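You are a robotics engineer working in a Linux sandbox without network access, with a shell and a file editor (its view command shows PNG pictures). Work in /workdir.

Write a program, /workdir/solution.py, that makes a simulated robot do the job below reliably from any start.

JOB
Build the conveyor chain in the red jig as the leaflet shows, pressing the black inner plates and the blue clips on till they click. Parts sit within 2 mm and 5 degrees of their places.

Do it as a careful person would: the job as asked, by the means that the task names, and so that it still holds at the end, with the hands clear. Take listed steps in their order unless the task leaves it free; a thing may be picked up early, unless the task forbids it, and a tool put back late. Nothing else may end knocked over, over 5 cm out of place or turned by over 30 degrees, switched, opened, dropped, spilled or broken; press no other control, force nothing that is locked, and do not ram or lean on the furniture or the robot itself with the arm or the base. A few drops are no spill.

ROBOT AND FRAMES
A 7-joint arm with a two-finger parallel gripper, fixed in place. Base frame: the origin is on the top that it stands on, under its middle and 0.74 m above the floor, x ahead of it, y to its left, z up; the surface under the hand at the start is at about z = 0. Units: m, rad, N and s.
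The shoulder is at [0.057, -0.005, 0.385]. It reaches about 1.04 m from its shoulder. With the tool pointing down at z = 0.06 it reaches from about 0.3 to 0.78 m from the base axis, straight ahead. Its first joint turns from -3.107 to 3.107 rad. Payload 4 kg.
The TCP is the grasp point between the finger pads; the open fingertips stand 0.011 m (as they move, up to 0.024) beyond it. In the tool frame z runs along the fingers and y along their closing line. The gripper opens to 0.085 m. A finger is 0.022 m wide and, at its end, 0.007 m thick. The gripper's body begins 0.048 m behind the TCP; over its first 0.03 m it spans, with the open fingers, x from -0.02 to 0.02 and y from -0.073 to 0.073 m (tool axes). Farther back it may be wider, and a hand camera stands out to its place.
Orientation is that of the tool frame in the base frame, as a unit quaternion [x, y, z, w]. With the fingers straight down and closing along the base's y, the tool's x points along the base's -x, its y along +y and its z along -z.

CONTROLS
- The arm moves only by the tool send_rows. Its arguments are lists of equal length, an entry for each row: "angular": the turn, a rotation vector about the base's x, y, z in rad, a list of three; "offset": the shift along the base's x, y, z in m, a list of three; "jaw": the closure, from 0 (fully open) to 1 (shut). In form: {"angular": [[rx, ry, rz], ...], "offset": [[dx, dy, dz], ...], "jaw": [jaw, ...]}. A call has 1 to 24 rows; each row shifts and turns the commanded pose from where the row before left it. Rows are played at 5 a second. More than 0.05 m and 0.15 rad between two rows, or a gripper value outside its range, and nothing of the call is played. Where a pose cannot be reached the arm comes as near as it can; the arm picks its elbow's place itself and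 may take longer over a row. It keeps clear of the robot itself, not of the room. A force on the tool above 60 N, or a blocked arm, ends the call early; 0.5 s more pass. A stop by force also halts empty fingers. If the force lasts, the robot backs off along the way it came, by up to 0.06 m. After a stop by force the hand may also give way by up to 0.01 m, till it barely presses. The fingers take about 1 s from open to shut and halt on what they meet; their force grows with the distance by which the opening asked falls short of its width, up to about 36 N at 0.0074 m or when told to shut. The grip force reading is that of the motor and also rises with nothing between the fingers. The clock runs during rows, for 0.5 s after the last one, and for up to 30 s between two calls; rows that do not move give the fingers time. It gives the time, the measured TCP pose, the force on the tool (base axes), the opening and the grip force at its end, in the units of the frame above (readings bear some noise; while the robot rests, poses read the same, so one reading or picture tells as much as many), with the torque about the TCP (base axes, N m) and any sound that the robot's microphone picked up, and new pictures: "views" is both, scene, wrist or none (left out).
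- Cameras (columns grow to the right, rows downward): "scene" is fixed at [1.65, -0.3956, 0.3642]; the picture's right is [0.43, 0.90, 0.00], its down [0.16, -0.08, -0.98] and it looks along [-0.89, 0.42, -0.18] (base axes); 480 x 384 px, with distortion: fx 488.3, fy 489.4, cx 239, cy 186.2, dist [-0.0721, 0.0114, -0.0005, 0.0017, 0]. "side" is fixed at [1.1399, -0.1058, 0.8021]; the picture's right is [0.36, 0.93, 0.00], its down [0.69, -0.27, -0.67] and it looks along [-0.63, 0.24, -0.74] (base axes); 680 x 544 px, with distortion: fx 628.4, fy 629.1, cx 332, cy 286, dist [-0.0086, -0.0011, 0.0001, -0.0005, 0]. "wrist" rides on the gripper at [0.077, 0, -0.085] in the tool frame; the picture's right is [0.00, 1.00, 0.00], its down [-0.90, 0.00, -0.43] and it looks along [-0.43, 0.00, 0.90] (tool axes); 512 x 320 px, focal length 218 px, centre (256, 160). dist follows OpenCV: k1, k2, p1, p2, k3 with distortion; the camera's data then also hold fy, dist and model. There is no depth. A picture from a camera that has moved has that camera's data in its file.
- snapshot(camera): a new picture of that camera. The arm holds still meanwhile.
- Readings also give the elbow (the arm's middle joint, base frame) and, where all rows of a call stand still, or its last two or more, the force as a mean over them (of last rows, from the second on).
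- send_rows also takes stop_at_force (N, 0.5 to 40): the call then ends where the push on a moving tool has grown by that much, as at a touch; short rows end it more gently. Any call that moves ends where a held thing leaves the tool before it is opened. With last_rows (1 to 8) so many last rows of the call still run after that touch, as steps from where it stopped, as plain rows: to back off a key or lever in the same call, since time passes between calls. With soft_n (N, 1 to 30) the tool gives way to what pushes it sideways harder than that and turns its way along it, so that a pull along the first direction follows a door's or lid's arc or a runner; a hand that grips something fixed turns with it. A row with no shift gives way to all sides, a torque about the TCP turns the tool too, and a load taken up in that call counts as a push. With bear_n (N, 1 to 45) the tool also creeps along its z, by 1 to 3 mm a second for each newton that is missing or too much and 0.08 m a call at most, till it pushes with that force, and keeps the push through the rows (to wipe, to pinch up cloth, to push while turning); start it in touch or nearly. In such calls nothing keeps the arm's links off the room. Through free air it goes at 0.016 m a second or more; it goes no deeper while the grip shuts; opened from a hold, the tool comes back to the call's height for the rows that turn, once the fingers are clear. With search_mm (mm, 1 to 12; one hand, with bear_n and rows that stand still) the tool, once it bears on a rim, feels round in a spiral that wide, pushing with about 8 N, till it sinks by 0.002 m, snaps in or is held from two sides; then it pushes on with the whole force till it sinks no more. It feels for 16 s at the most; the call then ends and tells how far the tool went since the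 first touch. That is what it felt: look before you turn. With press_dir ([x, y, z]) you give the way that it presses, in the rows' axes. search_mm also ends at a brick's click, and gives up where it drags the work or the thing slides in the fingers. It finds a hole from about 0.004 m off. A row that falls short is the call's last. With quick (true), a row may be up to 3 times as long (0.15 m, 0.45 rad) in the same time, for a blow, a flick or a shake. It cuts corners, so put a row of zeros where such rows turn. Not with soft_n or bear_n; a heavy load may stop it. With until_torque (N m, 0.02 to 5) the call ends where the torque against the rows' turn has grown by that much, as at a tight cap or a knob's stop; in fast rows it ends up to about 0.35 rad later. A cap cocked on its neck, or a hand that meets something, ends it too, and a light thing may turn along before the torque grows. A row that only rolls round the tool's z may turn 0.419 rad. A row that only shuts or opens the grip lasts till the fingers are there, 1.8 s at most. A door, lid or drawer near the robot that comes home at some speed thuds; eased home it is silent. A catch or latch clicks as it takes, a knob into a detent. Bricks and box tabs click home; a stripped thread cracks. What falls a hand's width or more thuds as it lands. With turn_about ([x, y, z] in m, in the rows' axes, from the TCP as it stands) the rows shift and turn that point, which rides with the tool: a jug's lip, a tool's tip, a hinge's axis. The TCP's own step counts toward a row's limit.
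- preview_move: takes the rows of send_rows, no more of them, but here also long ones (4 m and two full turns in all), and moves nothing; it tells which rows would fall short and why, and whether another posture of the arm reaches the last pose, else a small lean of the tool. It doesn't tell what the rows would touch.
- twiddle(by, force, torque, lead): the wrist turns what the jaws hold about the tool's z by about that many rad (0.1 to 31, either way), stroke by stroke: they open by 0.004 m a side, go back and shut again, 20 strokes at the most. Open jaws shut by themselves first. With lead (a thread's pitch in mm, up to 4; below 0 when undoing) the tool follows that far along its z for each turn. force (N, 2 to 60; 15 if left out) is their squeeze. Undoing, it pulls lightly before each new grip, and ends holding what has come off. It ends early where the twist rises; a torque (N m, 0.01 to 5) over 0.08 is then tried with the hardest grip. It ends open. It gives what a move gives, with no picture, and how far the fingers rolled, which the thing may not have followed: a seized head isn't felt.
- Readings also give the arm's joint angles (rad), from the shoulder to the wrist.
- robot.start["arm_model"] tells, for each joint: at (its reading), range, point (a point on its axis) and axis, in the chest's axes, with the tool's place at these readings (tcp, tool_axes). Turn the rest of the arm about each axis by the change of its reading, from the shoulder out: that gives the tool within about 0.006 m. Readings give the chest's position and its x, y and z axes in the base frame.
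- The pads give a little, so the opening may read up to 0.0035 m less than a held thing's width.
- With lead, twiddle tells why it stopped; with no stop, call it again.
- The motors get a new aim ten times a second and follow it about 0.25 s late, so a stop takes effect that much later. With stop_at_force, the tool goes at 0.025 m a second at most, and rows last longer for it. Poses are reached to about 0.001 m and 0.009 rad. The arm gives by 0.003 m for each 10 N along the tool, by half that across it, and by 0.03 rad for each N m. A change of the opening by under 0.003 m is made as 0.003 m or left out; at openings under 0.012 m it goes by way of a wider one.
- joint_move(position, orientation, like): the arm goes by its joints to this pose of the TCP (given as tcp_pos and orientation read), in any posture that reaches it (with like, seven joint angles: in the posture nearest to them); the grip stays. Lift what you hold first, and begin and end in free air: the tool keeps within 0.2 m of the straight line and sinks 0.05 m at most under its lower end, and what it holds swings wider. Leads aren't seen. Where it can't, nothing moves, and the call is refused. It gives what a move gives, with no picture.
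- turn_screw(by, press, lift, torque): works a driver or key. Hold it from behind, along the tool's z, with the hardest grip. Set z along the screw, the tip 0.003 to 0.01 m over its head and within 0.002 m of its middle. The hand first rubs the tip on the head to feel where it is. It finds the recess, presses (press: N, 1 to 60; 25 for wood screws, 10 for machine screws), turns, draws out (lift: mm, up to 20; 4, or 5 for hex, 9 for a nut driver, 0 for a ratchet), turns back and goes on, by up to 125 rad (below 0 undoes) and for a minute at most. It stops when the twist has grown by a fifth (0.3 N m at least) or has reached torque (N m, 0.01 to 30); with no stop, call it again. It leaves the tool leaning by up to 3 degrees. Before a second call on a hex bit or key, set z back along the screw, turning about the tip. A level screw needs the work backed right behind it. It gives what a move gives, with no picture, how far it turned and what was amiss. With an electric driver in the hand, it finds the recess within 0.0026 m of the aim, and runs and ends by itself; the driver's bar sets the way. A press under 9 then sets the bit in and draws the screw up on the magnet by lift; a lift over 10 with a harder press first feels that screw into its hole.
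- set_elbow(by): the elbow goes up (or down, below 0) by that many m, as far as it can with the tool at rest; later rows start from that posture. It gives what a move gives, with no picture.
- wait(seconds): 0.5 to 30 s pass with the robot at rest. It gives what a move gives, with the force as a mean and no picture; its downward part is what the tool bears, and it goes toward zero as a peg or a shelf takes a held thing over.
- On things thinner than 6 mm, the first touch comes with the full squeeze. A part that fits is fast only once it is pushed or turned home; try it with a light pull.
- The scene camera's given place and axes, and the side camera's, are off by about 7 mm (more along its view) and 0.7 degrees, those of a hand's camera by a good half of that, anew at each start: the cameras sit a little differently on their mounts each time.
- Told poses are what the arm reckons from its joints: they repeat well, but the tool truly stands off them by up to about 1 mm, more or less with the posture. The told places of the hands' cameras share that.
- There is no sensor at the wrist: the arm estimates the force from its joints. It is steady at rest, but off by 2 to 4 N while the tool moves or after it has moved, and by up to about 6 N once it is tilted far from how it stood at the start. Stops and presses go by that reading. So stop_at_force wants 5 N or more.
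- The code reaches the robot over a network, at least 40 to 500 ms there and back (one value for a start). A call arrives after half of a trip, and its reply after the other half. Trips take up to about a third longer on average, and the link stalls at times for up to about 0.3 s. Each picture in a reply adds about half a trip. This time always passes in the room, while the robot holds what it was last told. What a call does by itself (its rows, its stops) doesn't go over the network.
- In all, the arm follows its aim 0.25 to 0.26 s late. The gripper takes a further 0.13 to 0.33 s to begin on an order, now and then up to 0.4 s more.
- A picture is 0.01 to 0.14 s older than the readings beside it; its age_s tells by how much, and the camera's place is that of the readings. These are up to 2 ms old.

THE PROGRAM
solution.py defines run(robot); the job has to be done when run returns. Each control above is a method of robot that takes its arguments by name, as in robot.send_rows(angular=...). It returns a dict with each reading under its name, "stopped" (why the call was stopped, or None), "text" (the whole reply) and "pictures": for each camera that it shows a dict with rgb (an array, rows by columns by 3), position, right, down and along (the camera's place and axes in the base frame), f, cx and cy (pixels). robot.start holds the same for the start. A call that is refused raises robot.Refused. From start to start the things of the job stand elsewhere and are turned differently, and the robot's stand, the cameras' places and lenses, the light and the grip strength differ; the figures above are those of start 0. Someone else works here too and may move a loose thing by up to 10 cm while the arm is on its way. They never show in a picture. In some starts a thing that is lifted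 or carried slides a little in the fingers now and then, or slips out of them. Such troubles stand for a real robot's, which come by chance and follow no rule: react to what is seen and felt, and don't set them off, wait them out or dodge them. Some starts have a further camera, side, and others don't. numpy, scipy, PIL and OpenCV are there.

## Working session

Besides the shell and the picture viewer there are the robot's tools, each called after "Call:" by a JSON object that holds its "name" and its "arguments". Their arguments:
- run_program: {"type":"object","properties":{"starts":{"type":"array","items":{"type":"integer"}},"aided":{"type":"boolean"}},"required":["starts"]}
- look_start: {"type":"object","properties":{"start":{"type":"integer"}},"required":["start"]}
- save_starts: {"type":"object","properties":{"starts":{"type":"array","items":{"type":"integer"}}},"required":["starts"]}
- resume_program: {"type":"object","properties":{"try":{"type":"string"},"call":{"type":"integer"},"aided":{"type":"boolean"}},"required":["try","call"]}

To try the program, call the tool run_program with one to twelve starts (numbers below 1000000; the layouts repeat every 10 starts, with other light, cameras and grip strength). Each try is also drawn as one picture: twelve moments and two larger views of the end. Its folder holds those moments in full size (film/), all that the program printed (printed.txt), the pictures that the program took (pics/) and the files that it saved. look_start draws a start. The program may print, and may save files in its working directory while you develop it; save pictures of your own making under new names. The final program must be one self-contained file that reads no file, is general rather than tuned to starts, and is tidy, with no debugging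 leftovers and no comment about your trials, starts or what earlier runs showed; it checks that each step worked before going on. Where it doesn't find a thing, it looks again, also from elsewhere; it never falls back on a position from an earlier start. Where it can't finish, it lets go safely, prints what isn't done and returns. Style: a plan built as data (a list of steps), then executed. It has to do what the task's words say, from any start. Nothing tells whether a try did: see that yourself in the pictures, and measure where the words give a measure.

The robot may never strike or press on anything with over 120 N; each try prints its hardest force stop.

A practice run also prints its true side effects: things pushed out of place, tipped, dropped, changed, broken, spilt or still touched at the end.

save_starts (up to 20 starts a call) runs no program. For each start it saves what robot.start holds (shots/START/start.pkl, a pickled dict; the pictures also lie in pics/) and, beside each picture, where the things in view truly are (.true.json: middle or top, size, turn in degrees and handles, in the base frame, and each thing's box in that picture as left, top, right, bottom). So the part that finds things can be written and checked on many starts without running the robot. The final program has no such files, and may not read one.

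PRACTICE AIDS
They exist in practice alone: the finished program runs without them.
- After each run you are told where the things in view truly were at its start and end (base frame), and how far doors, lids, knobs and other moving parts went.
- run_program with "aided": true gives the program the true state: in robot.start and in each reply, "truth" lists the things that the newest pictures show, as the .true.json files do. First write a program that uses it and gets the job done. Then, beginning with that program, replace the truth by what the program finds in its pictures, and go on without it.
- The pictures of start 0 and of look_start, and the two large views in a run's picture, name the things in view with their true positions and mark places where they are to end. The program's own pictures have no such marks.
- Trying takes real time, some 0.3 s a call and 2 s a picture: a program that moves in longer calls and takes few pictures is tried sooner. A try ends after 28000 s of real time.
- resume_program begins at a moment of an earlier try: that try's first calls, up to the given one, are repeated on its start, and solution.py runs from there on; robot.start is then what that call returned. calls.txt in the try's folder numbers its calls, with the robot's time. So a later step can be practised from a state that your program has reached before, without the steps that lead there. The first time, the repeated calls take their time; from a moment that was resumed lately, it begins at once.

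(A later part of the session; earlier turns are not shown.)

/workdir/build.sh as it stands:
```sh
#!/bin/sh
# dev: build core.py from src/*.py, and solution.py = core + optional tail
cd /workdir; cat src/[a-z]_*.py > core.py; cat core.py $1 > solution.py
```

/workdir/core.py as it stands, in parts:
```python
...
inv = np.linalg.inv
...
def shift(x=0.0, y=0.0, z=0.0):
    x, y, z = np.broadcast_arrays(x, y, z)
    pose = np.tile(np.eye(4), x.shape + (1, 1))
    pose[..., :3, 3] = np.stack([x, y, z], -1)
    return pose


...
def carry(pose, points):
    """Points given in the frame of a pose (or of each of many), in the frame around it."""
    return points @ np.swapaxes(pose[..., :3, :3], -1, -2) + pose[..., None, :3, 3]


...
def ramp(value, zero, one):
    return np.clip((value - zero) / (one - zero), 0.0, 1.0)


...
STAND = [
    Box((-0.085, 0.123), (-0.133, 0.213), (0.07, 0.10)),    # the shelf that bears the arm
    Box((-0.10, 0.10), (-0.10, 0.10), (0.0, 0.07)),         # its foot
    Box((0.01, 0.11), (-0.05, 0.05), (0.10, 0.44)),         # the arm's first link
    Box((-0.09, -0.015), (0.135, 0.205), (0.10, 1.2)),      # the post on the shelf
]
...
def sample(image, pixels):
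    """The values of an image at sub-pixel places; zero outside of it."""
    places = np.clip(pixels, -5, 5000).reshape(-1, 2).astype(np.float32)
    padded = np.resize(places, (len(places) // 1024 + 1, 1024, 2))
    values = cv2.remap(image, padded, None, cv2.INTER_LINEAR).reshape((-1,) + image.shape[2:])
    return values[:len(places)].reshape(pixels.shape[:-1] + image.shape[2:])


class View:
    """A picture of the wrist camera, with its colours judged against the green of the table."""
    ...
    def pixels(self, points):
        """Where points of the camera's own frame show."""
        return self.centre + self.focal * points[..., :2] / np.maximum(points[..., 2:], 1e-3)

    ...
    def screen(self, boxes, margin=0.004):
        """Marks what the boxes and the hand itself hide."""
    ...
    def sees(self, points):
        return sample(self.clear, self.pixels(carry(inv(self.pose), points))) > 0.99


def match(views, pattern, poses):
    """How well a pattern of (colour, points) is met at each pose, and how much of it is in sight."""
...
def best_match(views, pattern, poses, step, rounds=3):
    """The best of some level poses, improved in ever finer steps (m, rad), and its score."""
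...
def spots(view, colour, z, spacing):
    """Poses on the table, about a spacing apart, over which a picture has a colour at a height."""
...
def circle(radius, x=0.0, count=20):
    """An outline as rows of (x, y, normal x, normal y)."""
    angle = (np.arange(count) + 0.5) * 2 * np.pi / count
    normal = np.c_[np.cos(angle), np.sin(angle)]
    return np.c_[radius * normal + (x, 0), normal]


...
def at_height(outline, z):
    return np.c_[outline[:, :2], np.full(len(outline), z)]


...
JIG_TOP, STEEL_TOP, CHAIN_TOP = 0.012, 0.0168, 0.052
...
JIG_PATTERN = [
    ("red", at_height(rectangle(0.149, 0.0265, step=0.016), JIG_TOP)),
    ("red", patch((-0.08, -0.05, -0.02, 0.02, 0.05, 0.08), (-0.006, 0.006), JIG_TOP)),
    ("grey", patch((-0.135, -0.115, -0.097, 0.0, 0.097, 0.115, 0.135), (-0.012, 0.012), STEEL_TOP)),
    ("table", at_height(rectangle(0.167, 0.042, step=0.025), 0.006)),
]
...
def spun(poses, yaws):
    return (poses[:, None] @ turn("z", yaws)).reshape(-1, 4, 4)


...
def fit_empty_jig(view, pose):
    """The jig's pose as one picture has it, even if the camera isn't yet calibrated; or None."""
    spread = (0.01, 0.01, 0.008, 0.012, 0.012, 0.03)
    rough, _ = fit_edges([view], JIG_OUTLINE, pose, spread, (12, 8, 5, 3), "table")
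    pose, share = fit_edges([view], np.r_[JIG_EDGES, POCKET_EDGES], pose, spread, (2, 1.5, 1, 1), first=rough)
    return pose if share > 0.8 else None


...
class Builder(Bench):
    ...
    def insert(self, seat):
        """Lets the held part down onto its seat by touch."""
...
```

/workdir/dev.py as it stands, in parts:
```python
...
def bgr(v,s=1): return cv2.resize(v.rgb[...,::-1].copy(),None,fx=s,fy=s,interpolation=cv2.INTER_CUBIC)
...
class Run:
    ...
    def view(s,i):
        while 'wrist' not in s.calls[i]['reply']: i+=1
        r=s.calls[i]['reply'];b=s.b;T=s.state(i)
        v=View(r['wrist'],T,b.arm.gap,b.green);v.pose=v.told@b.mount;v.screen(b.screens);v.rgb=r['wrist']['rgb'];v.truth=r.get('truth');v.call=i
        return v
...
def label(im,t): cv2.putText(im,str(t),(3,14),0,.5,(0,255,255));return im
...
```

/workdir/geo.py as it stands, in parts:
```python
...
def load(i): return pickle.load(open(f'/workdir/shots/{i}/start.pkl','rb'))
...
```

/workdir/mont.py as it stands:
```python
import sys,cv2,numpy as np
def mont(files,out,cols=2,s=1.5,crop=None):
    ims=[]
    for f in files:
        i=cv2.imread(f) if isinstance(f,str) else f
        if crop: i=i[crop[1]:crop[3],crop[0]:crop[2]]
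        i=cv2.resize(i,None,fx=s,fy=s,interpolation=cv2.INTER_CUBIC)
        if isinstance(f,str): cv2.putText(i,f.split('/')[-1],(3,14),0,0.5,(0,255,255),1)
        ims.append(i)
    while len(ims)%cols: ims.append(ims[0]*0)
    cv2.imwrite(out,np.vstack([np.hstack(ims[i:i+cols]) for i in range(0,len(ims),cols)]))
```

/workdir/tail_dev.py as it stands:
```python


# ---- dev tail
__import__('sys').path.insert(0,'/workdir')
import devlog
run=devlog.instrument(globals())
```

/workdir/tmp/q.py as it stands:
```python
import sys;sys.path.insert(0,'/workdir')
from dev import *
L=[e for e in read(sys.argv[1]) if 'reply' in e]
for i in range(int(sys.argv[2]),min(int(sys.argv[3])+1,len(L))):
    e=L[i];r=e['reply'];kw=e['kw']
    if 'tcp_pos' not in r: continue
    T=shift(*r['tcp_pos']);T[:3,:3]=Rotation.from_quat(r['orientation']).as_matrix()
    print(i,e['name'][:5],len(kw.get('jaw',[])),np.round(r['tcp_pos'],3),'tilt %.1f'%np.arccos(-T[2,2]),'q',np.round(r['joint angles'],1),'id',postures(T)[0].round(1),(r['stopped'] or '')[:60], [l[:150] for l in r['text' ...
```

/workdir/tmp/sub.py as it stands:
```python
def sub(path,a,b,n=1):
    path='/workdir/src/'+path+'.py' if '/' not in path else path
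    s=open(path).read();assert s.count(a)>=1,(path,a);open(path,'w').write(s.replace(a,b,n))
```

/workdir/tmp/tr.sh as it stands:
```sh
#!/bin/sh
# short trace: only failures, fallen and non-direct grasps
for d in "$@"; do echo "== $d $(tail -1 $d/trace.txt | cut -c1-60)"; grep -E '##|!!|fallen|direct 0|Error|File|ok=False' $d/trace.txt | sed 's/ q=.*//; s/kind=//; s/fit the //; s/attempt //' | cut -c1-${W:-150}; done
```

View /workdir/tmp/m.png

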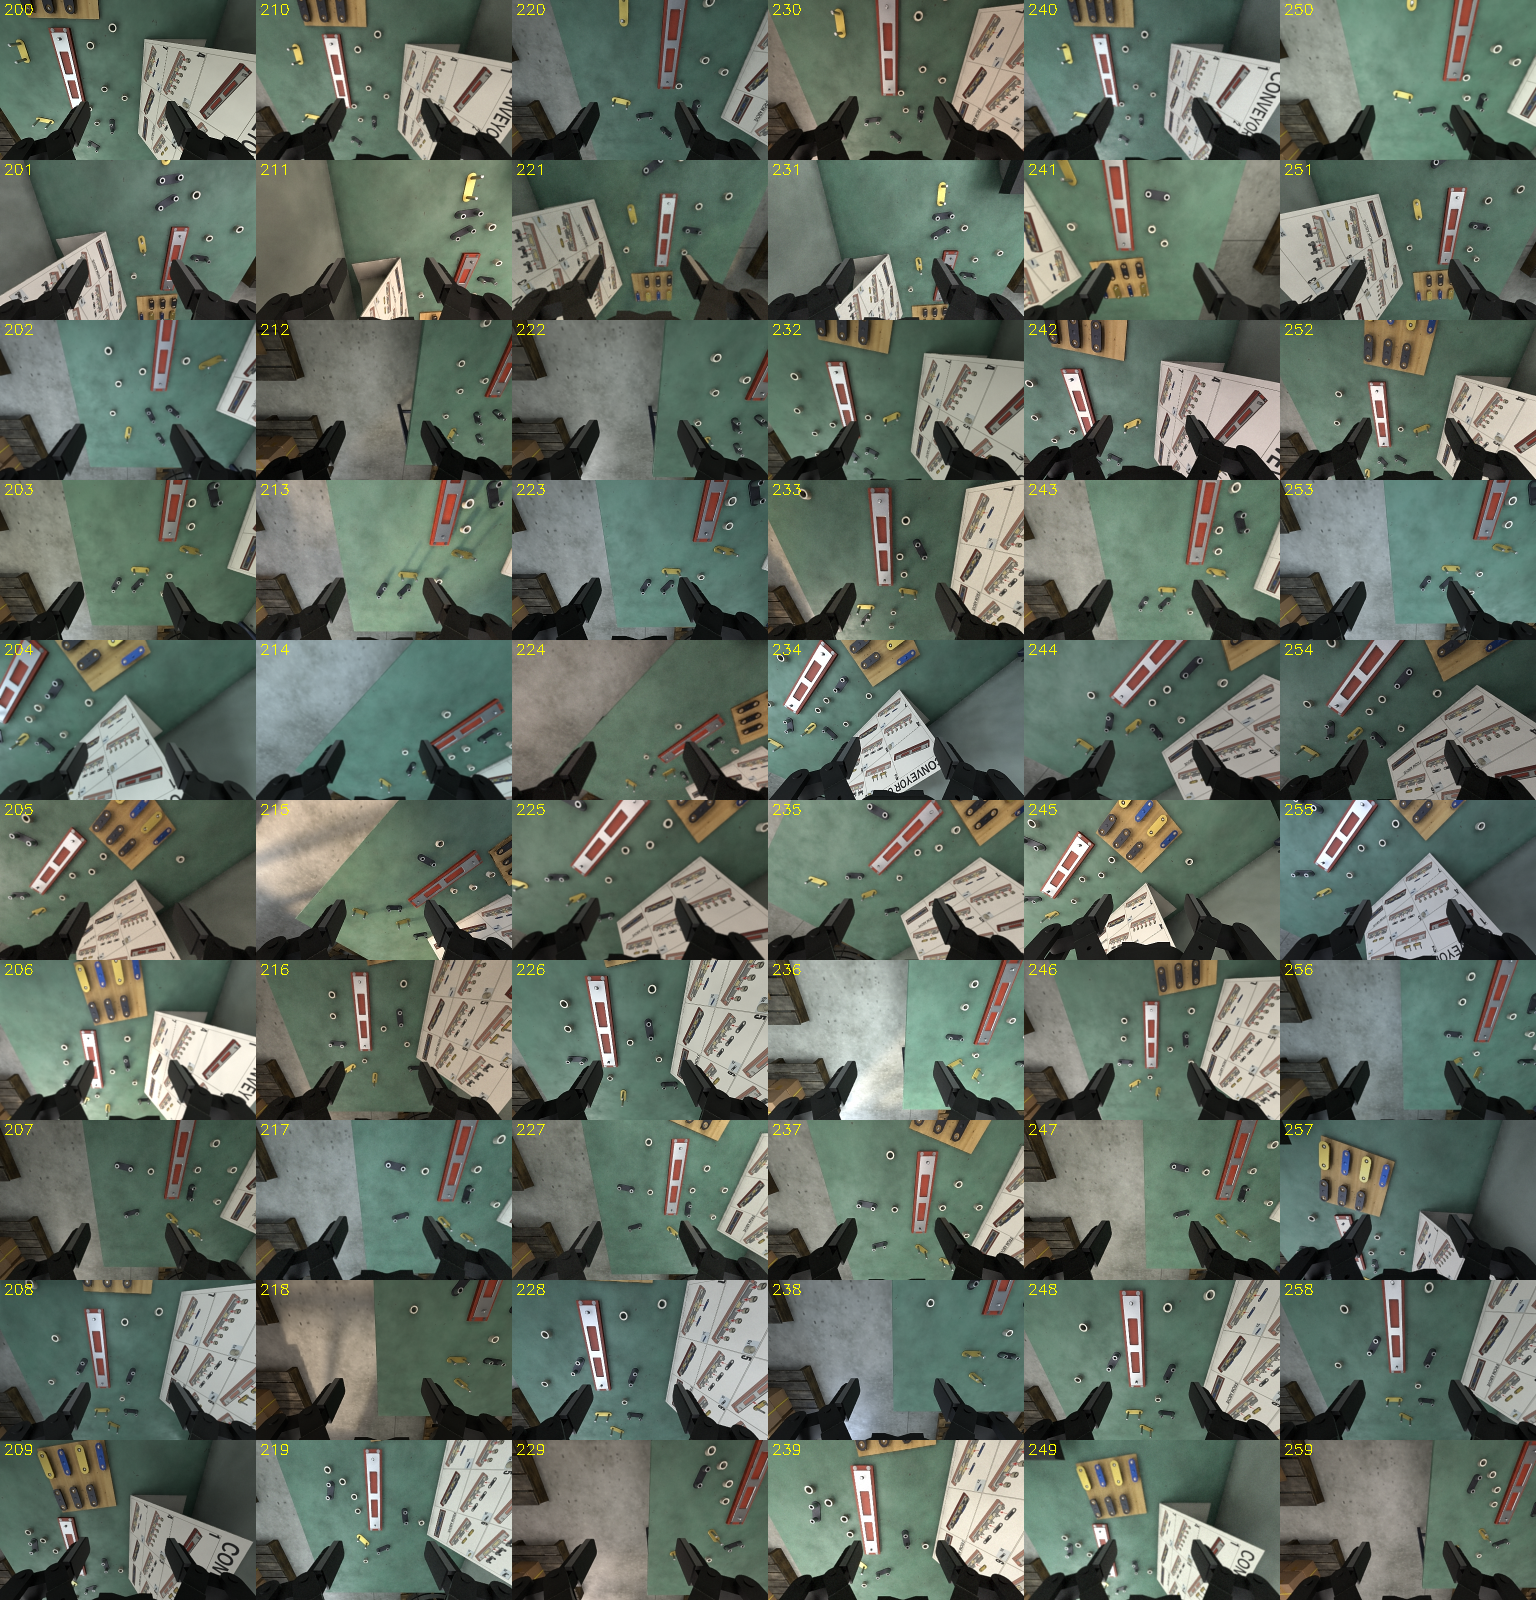

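```bash
cd /workdir; cat > tmp/cls.py <<'E'
import sys,pickle,json;sys.path.insert(0,'/workdir')
from dev import *
def shot(n):
    s=pickle.load(open('shots/%d/start.pkl'%n,'rb'));T=shift(*s['tcp_pos']);T[:3,:3]=Rotation.from_quat(s['orientation']).as_matrix()
    v=View(s['pictures']['wrist'],T,s['finger_gap']);v.rgb=s['pictures']['wrist']['rgb'];v.screen(STAND);v.truth=json.load(open('shots/%d/pics/000_wrist.true.json'%n))['things'];return v
PAL=dict(table=(0,110,0),wood=(30,80,140),black=(40,40,40),white=(255,255,255),yellow=(0,255,255),blue=(255,60,0),red=(0,0,255))
def paint(v):
    c=v.colours;im=sum(c[k][...,None]*np.array(p) for k,p in PAL.items())+(c['grey']-c['black']-c['white']).clip(0)[...,None]*np.array((130,130,130))
    rest=(1-c['table']-c['wood']-c['grey']-c['yellow']-c['blue']-c['red']).clip(0)[...,None]*np.array((255,0,255))
    return np.uint8((im+rest).clip(0,255))
if __name__=='__main__':
    ims=[]
    for n in map(int,sys.argv[1:]):
        v=shot(n);ims+=[label(bgr(v),n),paint(v)];print(n,v.green)
    mont(ims,'tmp/m.png',cols=4,s=.8)
E
python3 tmp/cls.py 213 215 218 236 206 211 214 224 245 202
```

```text
213 [ 4.922 -0.196 -0.16 ]
215 [ 4.464 -0.219 -0.129]
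218 [ 4.468 -0.212 -0.189]
236 [ 4.982 -0.275 -0.12 ]
206 [ 4.851 -0.217 -0.123]
211 [ 4.819 -0.14  -0.187]
214 [ 4.7   -0.36  -0.069]
224 [ 4.55  -0.194 -0.156]
245 [ 4.686 -0.205 -0.163]
202 [ 4.747 -0.298 -0.074]
```

View /workdir/tmp/m.png

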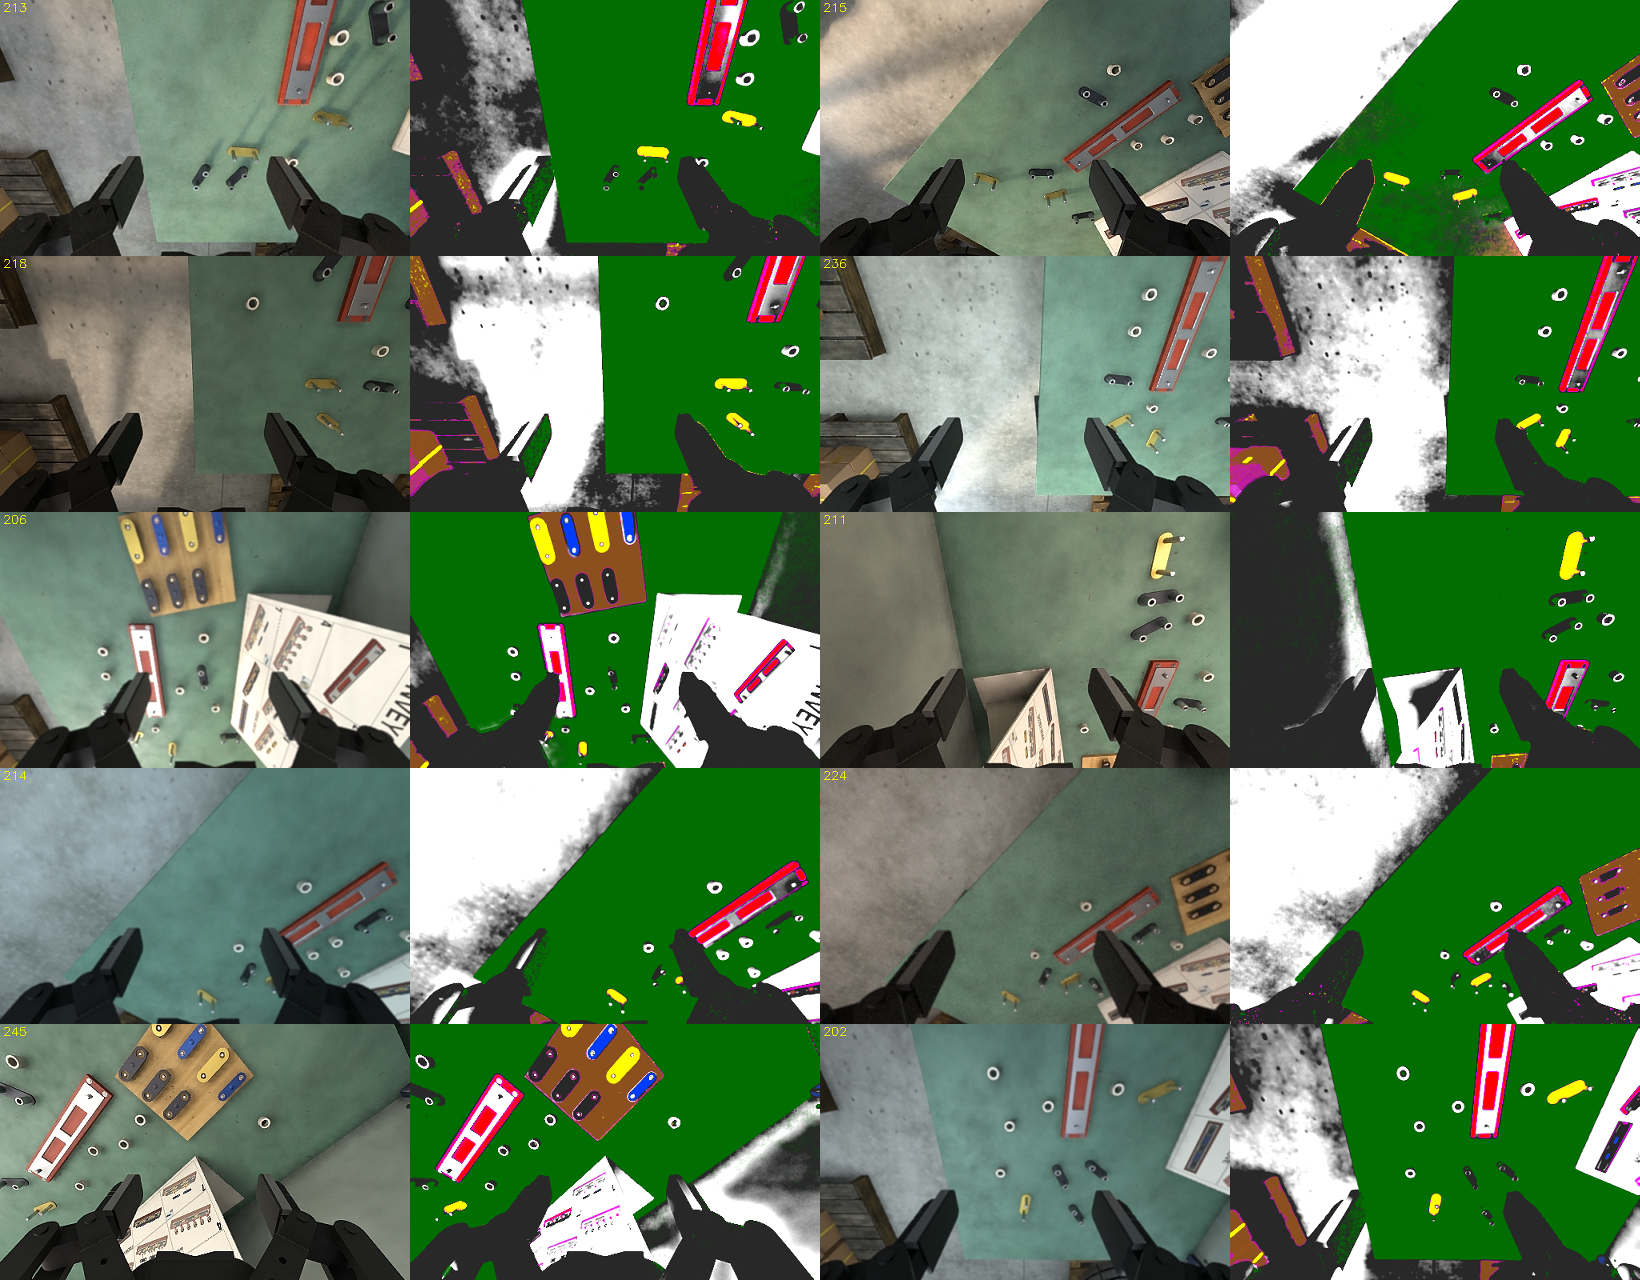

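```bash
cd /workdir; cat > tmp/tones.py <<'E'
import sys;sys.path.insert(0,'/workdir/tmp')
from cls import *
def tones(v):
    logs=np.log(cv2.GaussianBlur(v.rgb.astype(np.float32),(0,0),.6)+6);return np.dstack([logs.mean(2),logs[...,0]-logs[...,1],logs[...,2]-logs[...,1]])-v.green.astype(np.float32)
if __name__=='__main__':
  np.set_printoptions(precision=2)
  R=Run('runs/019_start40');V=[('40',R.view(i)) for i in R.pics[:3]]+[(n,shot(n)) for n in (200,210,240,206,245,205,255,234,225,219,239,215,224,214,213)]
  for n,v in V:
    t=tones(v);v.colours['red']=ramp(t[...,1],.33,.55)*ramp(t[...,2],-.3,-.15)
    poses = spots(v, "grey", STEEL_TOP, 0.008)
    poses = poses[match([v], [("red", at_height(circle(0.027), JIG_TOP))], poses)[0] > 0.15]
    J, score = best_match([v], JIG_PATTERN, spun(poses, np.arange(0, np.pi, 0.06)), (0.008, 0.06))
    if J is None: print(n,'none');continue
    F=fit_empty_jig(v,J);J=J if F is None else F
    o=[]
    for c,P in JIG_PATTERN[:3]:
        W=carry(J,P);W=W[v.sees(W)];x=sample(t,v.pixels(carry(inv(v.pose),W)));o.append(np.percentile(x[:,1],[15,50,85]) if len(x) else 0)
    print(n,'%.2f'%score,F is not None,J[:2,3],*o)
E
python3 tmp/tones.py
```

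```text
40 0.60 True [0.5  0.18] [0.39 0.56 0.62] [0.65 0.67 0.69] [0.25 0.26 0.26]
40 0.12 True [0.5  0.19] [0.38 0.64 0.66] [0.67 0.71 0.72] [0.25 0.25 0.26]
40 0.60 True [0.5  0.19] [0.41 0.47 0.61] [0.64 0.66 0.68] [0.24 0.25 0.25]
200 0.56 True [0.5  0.18] [0.54 0.7  0.79] [0.74 0.75 0.77] [0.21 0.21 0.21]
210 0.50 True [0.5  0.19] [0.45 0.66 0.73] [0.72 0.74 0.76] [0.21 0.23 0.23]
240 0.42 True [0.5  0.19] [0.39 0.61 0.66] [0.66 0.68 0.72] [0.21 0.22 0.22]
206 0.53 True [0.5  0.19] [0.33 0.62 0.67] [0.64 0.69 0.72] [0.22 0.22 0.22]
245 0.85 True [ 0.49 -0.16] [0.58 0.68 0.76] [0.71 0.73 0.75] [0.21 0.21 0.22]
205 0.72 True [ 0.48 -0.15] [0.45 0.65 0.75] [0.7  0.75 0.78] [0.21 0.21 0.22]
255 0.85 True [ 0.49 -0.15] [0.59 0.74 0.78] [0.76 0.79 0.8 ] [0.22 0.24 0.26]
234 0.85 True [ 0.48 -0.15] [0.57 0.67 0.74] [0.71 0.72 0.74] [0.27 0.28 0.28]
225 0.87 True [ 0.48 -0.16] [0.65 0.74 0.79] [0.82 0.83 0.85] [0.21 0.22 0.24]
219 0.85 True [0.5  0.24] [0.65 0.77 0.82] [0.81 0.85 0.88] [0.23 0.23 0.24]
239 0.82 True [0.5  0.24] [0.53 0.68 0.75] [0.69 0.69 0.73] [0.21 0.21 0.21]
215 0.84 True [ 0.49 -0.15] [0.53 0.98 1.04] [1.02 1.04 1.1 ] [0.18 0.19 0.19]
224 0.04 False [ 0.41 -0.07] [-0.01  0.41  0.91] [0.09 0.72 0.88] [0.24 0.37 0.43]
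214 0.44 False [ 0.48 -0.15] [0.41 0.75 1.05] [0.97 1.02 1.08] [0.23 0.24 0.25]
213 0.45 True [0.4  0.24] [0.82 0.94 1.07] [0.98 1.05 1.1 ] [0.17 0.18 0.18]
```

```bash
cd /workdir; cat > tmp/p8.py <<'E'
import sys;sys.path.insert(0,'/workdir/tmp')
from sub import sub
sub('c_vision','''        self.colours = self.classify(*np.moveaxis(tones - self.green, 2, 0), ramp(smooth[..., 1], 225, 245))
''','''        self.colours = self.classify(*self.evened(tones - self.green), ramp(smooth[..., 1], 225, 245))
''')
sub('c_vision','''    @staticmethod
    def classify(light, red, blue, glare):
        table = ramp(np.hypot(red, blue), 0.16, 0.09)
        weight = cv2.GaussianBlur(table, (0, 0), 12) + 0.01
        light = light - cv2.GaussianBlur(table * light, (0, 0), 12) / weight
''','''    @staticmethod
    def evened(tones):
        """Light, red and blue against those of the table nearby, which may lie in sun or shade."""
        light, red, blue = np.moveaxis(tones, 2, 0)
        table = ramp(np.hypot(red + blue, 0.55 * (red - blue)), 0.2, 0.12)
        weight = cv2.GaussianBlur(table, (0, 0), 12)
        return [tone - cv2.GaussianBlur(table * tone, (0, 0), 12) / (weight + doubt)
                for tone, doubt in ((light, 0.01), (red, 0.08), (blue, 0.08))]

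    @staticmethod
    def classify(light, red, blue, glare):
        table = ramp(np.hypot(red, blue), 0.16, 0.09)
''')
sub('c_vision','ramp(red, 0.5, 0.75) * ramp(blue','ramp(red, 0.33, 0.55) * ramp(blue')
E
python3 tmp/p8.py; ./build.sh; cat tmp/det.py | head -40; cat tmp/mkset.py; python3 tmp/cls.py 213 215 206 240 245 257
```

```text
import sys;sys.path.insert(0,'/workdir')
from dev import *
import pickle,collections
ims=[];C=collections.Counter();tt=0;n=0
for d in sorted(sum([glob.glob(a) for a in sys.argv[1:]],[])):
    R=Run(d);b=R.b;items,inner=pickle.load(open(d+'/set.pkl','rb'))
    for i,k in items[:45]:
        v=R.view(i);b.parts=[];t0=time.time();seen=b.take_stock(v,KIND[k]);tt+=time.time()-t0;n+=1
        T=[(NAME[t['name']],true_pose(t)) for t in v.truth if t['tilt']<5 and t['name']!='inner plate']
        def show(p,kind,tag):
            im=bgr(v,2);dots(v,im,p,kind.edges,(255,0,255),2);px=v.pixels(place_of(inv(v.pose)@p))*2;x,y=np.clip(px-110,0,(1024-220,640-220)).astype(int);ims.append(label(im[y:y+220,x:x+220].copy(),'%s %s %d %s'%(tag,d[-3:],i,kind.name[:5])))
        for p in seen:
            ok=any(kk is p.kind and apart(q,p.pose)<.008 for kk,q in T+[(INNER_PLATE,q) for q in inner]);C[p.kind.name,'hit' if ok else 'false']+=1
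            if not ok: show(p.pose,p.kind,'F')
        for kk,q in T:
            if b.jig_box().distance(place_of(q))<.001 or (kk in LOOSE_KINDS)>(KIND[k] in LOOSE_KINDS): continue
            ray=place_of(q)-v.eye
            if match([v],kk.surroundings("ground"),q)[1]>.85 and -ray[2]/np.linalg.norm(ray)>.7 and not any(p.kind is kk and apart(q,p.pose)<.008 for p in seen): C[kk.name,'miss']+=1;show(q,kk,'M')
print(sorted(C.items()),'%.2f s/view'%(tt/n))
if ims: mont(ims[:35],'tmp/a.png',7,1)
# collects survey/hover/search pictures of logged runs, with true part poses
import sys;sys.path.insert(0,'/workdir')
from dev import *
import pickle,os
for d in sum([glob.glob(a) for a in sys.argv[1:]],[]):
    R=Run(d);skip={n['call'] for n in R.notes if n['tag'] in('inhand','placed')};sv=[n for n in R.notes if n['tag']=='survey'][0]['call']
    kinds=[(n['call'],n['kind']) for n in R.notes if n['tag']=='inhand']
    inner=[p.pose for p in R.b.parts if p.kind is INNER_PLATE];items=[]
    for i in R.pics:
        if i in skip or sv-10<i<=sv and R.calls[i-1]['reply']['tcp_pos'][2]<.2: continue
        nxt=[k for c,k in kinds if c>i];k=nxt[0] if nxt else kinds[-1][1]
        items.append((i,k))
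    pickle.dump((items,inner),open(d+'/set.pkl','wb'));print(d,len(items),end='; ')
213 [ 4.922 -0.196 -0.16 ]
215 [ 4.464 -0.219 -0.129]
206 [ 4.851 -0.217 -0.123]
240 [ 4.671 -0.264 -0.082]
245 [ 4.686 -0.205 -0.163]
257 [ 4.57  -0.27  -0.057]
```

View /workdir/tmp/m.png

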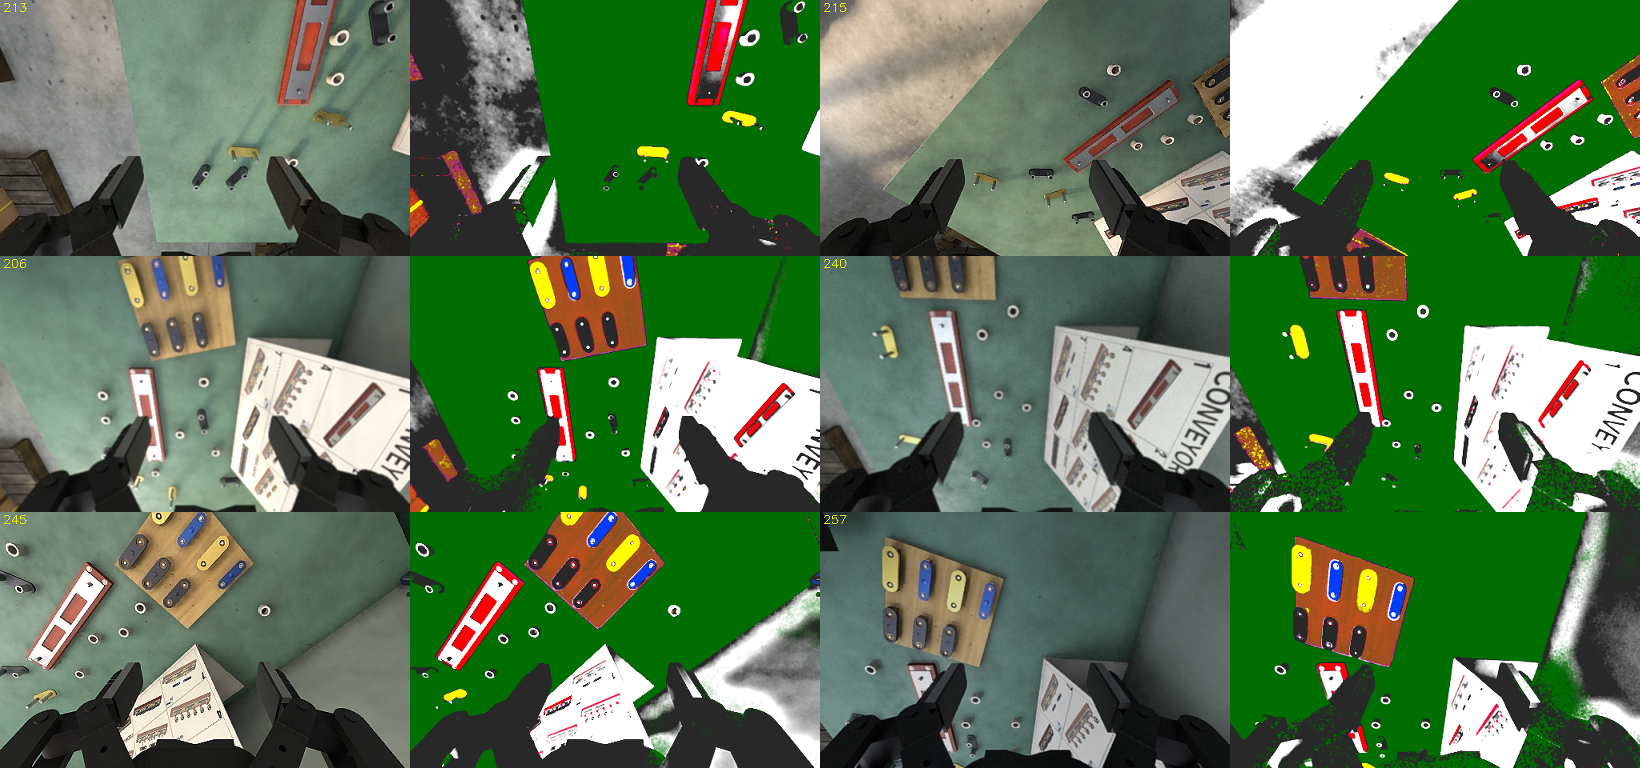

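```bash
cd /workdir; python3 - <<'E'
import sys;sys.path.insert(0,'/workdir/tmp')
from sub import sub
sub('c_vision','ramp(red, 0.33, 0.55) * ramp(blue, -0.3, -0.15)','ramp(red + np.minimum(blue, 0), 0.33, 0.55)')
E
./build.sh tail_dev.py; tmp/tr.sh runs/019_start58; python3 tmp/q.py runs/019_start58 268 280 | cut -c1-200
```

```text
== runs/019_start58 400   878    press force=[-5.4, -3.4, 32.2] miss=[-0.4, 0.1,
275   638  !! approach: the arm fell short of its aim
275   638  ## inner plate at +100 mm, 1: the arm fell short of its aim
268 send_ 12 [0.35  0.235 0.065] tilt 0.0 q [ 0.7  0.8  0.1  2.1 -0.2  0.2  0.3] id [ 0.7  0.8  0.   2.1 -0.   0.2  0.1] stopped in row 12: the force on the tool changed by as much  []
269 send_ 2 [0.35  0.235 0.065] tilt nan q [ 0.7  0.8  0.1  2.1 -0.2  0.2  0.3] id [ 0.7  0.8  0.   2.1 -0.   0.2  0.1]  []
270 send_ 2 [0.35  0.235 0.064] tilt 0.0 q [ 0.7  0.8  0.1  2.1 -0.2  0.2  0.3] id [ 0.7  0.8 -0.   2.1 -0.   0.2  0.1]  []
271 send_ 2 [0.35  0.235 0.064] tilt 0.0 q [ 0.7  0.8  0.1  2.1 -0.2  0.2  0.3] id [ 0.7  0.8 -0.   2.1  0.   0.2  0.1]  []
272 send_ 6 [0.35  0.234 0.095] tilt 0.0 q [ 0.7  0.7  0.1  2.1 -0.2  0.3  0.3] id [ 0.7  0.7 -0.   2.1 -0.   0.3  0.1]  []
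273 send_ 8 [0.291 0.24  0.093] tilt 0.1 q [ 1.   0.7  0.1  2.3 -0.5  0.1 -0.1] id [ 0.9  0.7 -0.   2.3  0.7  0.1 -1.4]  []
274 send_ 8 [0.221 0.246 0.092] tilt 0.2 q [ 1.6  0.7  0.5  2.4 -1.   0.2 -0.7] id [ 1.4  0.7  0.3  2.4  0.1  0.1 -1.8]  []
275 send_ 8 [0.166 0.25  0.091] tilt 0.3 q [ 1.9  0.9  0.8  2.3 -0.7  0.5 -1.6] id [ 1.   0.8 -0.6  2.3 -2.1 -0.7 -0.3]  ["out of reach, approached as far as the arm can: row 5 (row 5: the arm would m
276 send_ 10 [0.103 0.257 0.089] tilt 0.4 q [ 1.9  0.9  0.7  2.1 -0.6  0.8 -2.4] id [ 0.9  1.  -0.8  2.1  0.8  0.9  2.4]  []
277 send_ 1 [0.103 0.257 0.089] tilt 0.4 q [ 1.9  0.9  0.7  2.1 -0.6  0.8 -2.4] id [ 0.9  1.  -0.8  2.1  0.8  0.9  2.4]  []
278 send_ 3 [0.102 0.248 0.073] tilt 0.4 q [ 1.9  0.9  0.6  2.1 -0.7  0.8 -2.3] id [ 0.9  1.  -0.7  2.1  0.8  0.9  2.4]  []
279 send_ 15 [0.102 0.232 0.031] tilt 0.4 q [ 1.8  1.   0.6  2.2 -0.8  0.6 -2.3] id [ 1.   1.1 -0.7  2.1 -2.2 -0.8 -0.9]  []
280 send_ 3 [0.102 0.233 0.032] tilt 0.4 q [ 1.8  1.   0.6  2.2 -0.8  0.6 -2.3] id [ 1.   1.1 -0.7  2.1 -2.2 -0.8 -0.9]  []/workdir/tmp/q.py:8: RuntimeWarning: invalid value encountered in arccos
  print(i,e['name'][:5],len(kw.get('jaw',[])),np.round(r['tcp_pos'],3),'tilt %.1f'%np.arccos(-T[2,2]),'q',np.round(r['joint angles'],1),'id',postures(T)[0].round(1),(r['stopped'] or '')[:60], [l[:150] for l in r['text'].split('\n') if 'short' in l or 'reach' in l])
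```

Call:
{"name": "save_starts", "arguments": {"starts": [260,261,262,263,264,265,266,267,268,269,270,271,272,273,274,275,276,277,278,279]}}

```text
shots/260: start.pkl, pics/000_scene.true.json, pics/000_wrist.true.json, pics/000_side.true.json
shots/261: start.pkl, pics/000_scene.true.json, pics/000_wrist.true.json, pics/000_side.true.json
shots/262: start.pkl, pics/000_scene.true.json, pics/000_wrist.true.json, pics/000_side.true.json
shots/263: start.pkl, pics/000_scene.true.json, pics/000_wrist.true.json, pics/000_side.true.json
shots/264: start.pkl, pics/000_scene.true.json, pics/000_wrist.true.json, pics/000_side.true.json
shots/265: start.pkl, pics/000_scene.true.json, pics/000_wrist.true.json, pics/000_side.true.json
shots/266: start.pkl, pics/000_scene.true.json, pics/000_wrist.true.json, pics/000_side.true.json
shots/267: start.pkl, pics/000_scene.true.json, pics/000_wrist.true.json, pics/000_side.true.json
shots/268: start.pkl, pics/000_scene.true.json, pics/000_wrist.true.json, pics/000_side.true.json
shots/269: start.pkl, pics/000_scene.true.json, pics/000_wrist.true.json, pics/000_side.true.json
shots/270: start.pkl, pics/000_scene.true.json, pics/000_wrist.true.json, pics/000_side.true.json
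shots/271: start.pkl, pics/000_scene.true.json, pics/000_wrist.true.json, pics/000_side.true.json
shots/272: start.pkl, pics/000_scene.true.json, pics/000_wrist.true.json, pics/000_side.true.json
shots/273: start.pkl, pics/000_scene.true.json, pics/000_wrist.true.json, pics/000_side.true.json
shots/274: start.pkl, pics/000_scene.true.json, pics/000_wrist.true.json, pics/000_side.true.json
shots/275: start.pkl, pics/000_scene.true.json, pics/000_wrist.true.json, pics/000_side.true.json
shots/276: start.pkl, pics/000_scene.true.json, pics/000_wrist.true.json, pics/000_side.true.json
shots/277: start.pkl, pics/000_scene.true.json, pics/000_wrist.true.json, pics/000_side.true.json
shots/278: start.pkl, pics/000_scene.true.json, pics/000_wrist.true.json, pics/000_side.true.json
shots/279: start.pkl, pics/000_scene.true.json, pics/000_wrist.true.json, pics/000_side.true.json
```

Call:
{"name": "save_starts", "arguments": {"starts": [280,281,282,283,284,285,286,287,288,289,290,291,292,293,294,295,296,297,298,299]}}

```text
shots/280: start.pkl, pics/000_scene.true.json, pics/000_wrist.true.json, pics/000_side.true.json
shots/281: start.pkl, pics/000_scene.true.json, pics/000_wrist.true.json, pics/000_side.true.json
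shots/282: start.pkl, pics/000_scene.true.json, pics/000_wrist.true.json, pics/000_side.true.json
shots/283: start.pkl, pics/000_scene.true.json, pics/000_wrist.true.json, pics/000_side.true.json
shots/284: start.pkl, pics/000_scene.true.json, pics/000_wrist.true.json, pics/000_side.true.json
shots/285: start.pkl, pics/000_scene.true.json, pics/000_wrist.true.json, pics/000_side.true.json
shots/286: start.pkl, pics/000_scene.true.json, pics/000_wrist.true.json, pics/000_side.true.json
shots/287: start.pkl, pics/000_scene.true.json, pics/000_wrist.true.json, pics/000_side.true.json
shots/288: start.pkl, pics/000_scene.true.json, pics/000_wrist.true.json, pics/000_side.true.json
shots/289: start.pkl, pics/000_scene.true.json, pics/000_wrist.true.json, pics/000_side.true.json
shots/290: start.pkl, pics/000_scene.true.json, pics/000_wrist.true.json, pics/000_side.true.json
shots/291: start.pkl, pics/000_scene.true.json, pics/000_wrist.true.json, pics/000_side.true.json
shots/292: start.pkl, pics/000_scene.true.json, pics/000_wrist.true.json, pics/000_side.true.json
shots/293: start.pkl, pics/000_scene.true.json, pics/000_wrist.true.json, pics/000_side.true.json
shots/294: start.pkl, pics/000_scene.true.json, pics/000_wrist.true.json, pics/000_side.true.json
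shots/295: start.pkl, pics/000_scene.true.json, pics/000_wrist.true.json, pics/000_side.true.json
shots/296: start.pkl, pics/000_scene.true.json, pics/000_wrist.true.json, pics/000_side.true.json
shots/297: start.pkl, pics/000_scene.true.json, pics/000_wrist.true.json, pics/000_side.true.json
shots/298: start.pkl, pics/000_scene.true.json, pics/000_wrist.true.json, pics/000_side.true.json
shots/299: start.pkl, pics/000_scene.true.json, pics/000_wrist.true.json, pics/000_side.true.json
```

```bash
cd /workdir; python3 - <<'E'
import sys;sys.path.insert(0,'/workdir/tmp')
from tones import *
R=Run('runs/019_start58');print(R.calls[275]['reply']['text'][-400:])
rows=[]
for n in range(200,300):
    v=shot(n);t=tones(v);m=cv2.erode(np.uint8(v.colours['table']*v.clear>.9),np.ones((9,9)))>0
    g=v.rgb.astype(np.float32).mean(2);noise=(g-cv2.GaussianBlur(g,(0,0),1.5))[m].std()/g[m].mean()
    lg=np.log(g+6);e1=np.hypot(cv2.Sobel(lg,5,1,0),cv2.Sobel(lg,5,0,1));l2=cv2.GaussianBlur(lg,(0,0),2);e2=np.hypot(cv2.Sobel(l2,5,1,0),cv2.Sobel(l2,5,0,1))
    top=e2>np.percentile(e2,99);sharp=np.percentile(e1[top],80)/np.percentile(e2[top],80)
    b=cv2.GaussianBlur(t,(0,0),2);temp=(b[...,1]-b[...,2])[m];sun=np.percentile(temp,98)-np.percentile(temp,2)
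    rows.append((n,noise,sharp,sun,v.green[0],v.green[1],v.green[2]))
A=np.array(rows)
for name,c,sg in(('noise',1,-1),('blur',2,1),('sharp',2,-1),('sun',3,-1),('dark',4,1),('bright',4,-1),('redlow',5,1),('redhigh',5,-1)):
    o=np.argsort(sg*A[:,c])[:8];print(name,'med %.3f'%np.median(A[:,c]),' '.join('%d:%.3f'%(A[i,0],A[i,c]) for i in o))
E
```

```text
rce: 0.0
joint angles: [1.934, 0.867, 0.766, 2.271, -0.747, 0.511, -1.581]
elbow: [-0.0481, 0.305, 0.6527]
out of reach, approached as far as the arm can: row 5 (row 5: the arm would meet the robot's body; short by 0.005 m and 0.052 rad)
joints allow a turn about the tool's z of: [0.0, -6.283]
chest position: [-0.0001, 0.0003, 0.3848]
chest axes: [[1.0, 0.0, 0.0], [0.0, 1.0, 0.0], [0.0, 0.0, 1.0]]
noise med 0.012 261:0.025 221:0.024 293:0.024 233:0.023 254:0.021 252:0.021 224:0.020 216:0.020
blur med 2.491 260:1.772 224:1.832 204:1.859 225:1.876 249:1.877 240:1.908 271:1.911 250:1.944
sharp med 2.491 245:3.410 200:3.377 234:3.297 215:3.030 226:2.947 223:2.942 261:2.881 238:2.827
sun med 0.053 215:0.243 290:0.174 262:0.172 206:0.168 299:0.162 200:0.161 240:0.156 242:0.155
dark med 4.650 254:4.305 272:4.422 297:4.431 261:4.435 207:4.439 205:4.448 220:4.463 215:4.464
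bright med 4.650 236:4.982 273:4.930 213:4.922 268:4.914 292:4.912 239:4.876 279:4.875 206:4.851
redlow med -0.247 214:-0.360 256:-0.327 262:-0.325 272:-0.325 204:-0.321 278:-0.321 253:-0.318 288:-0.313
redhigh med -0.247 211:-0.140 230:-0.155 293:-0.165 277:-0.178 216:-0.179 205:-0.182 225:-0.183 285:-0.186
```

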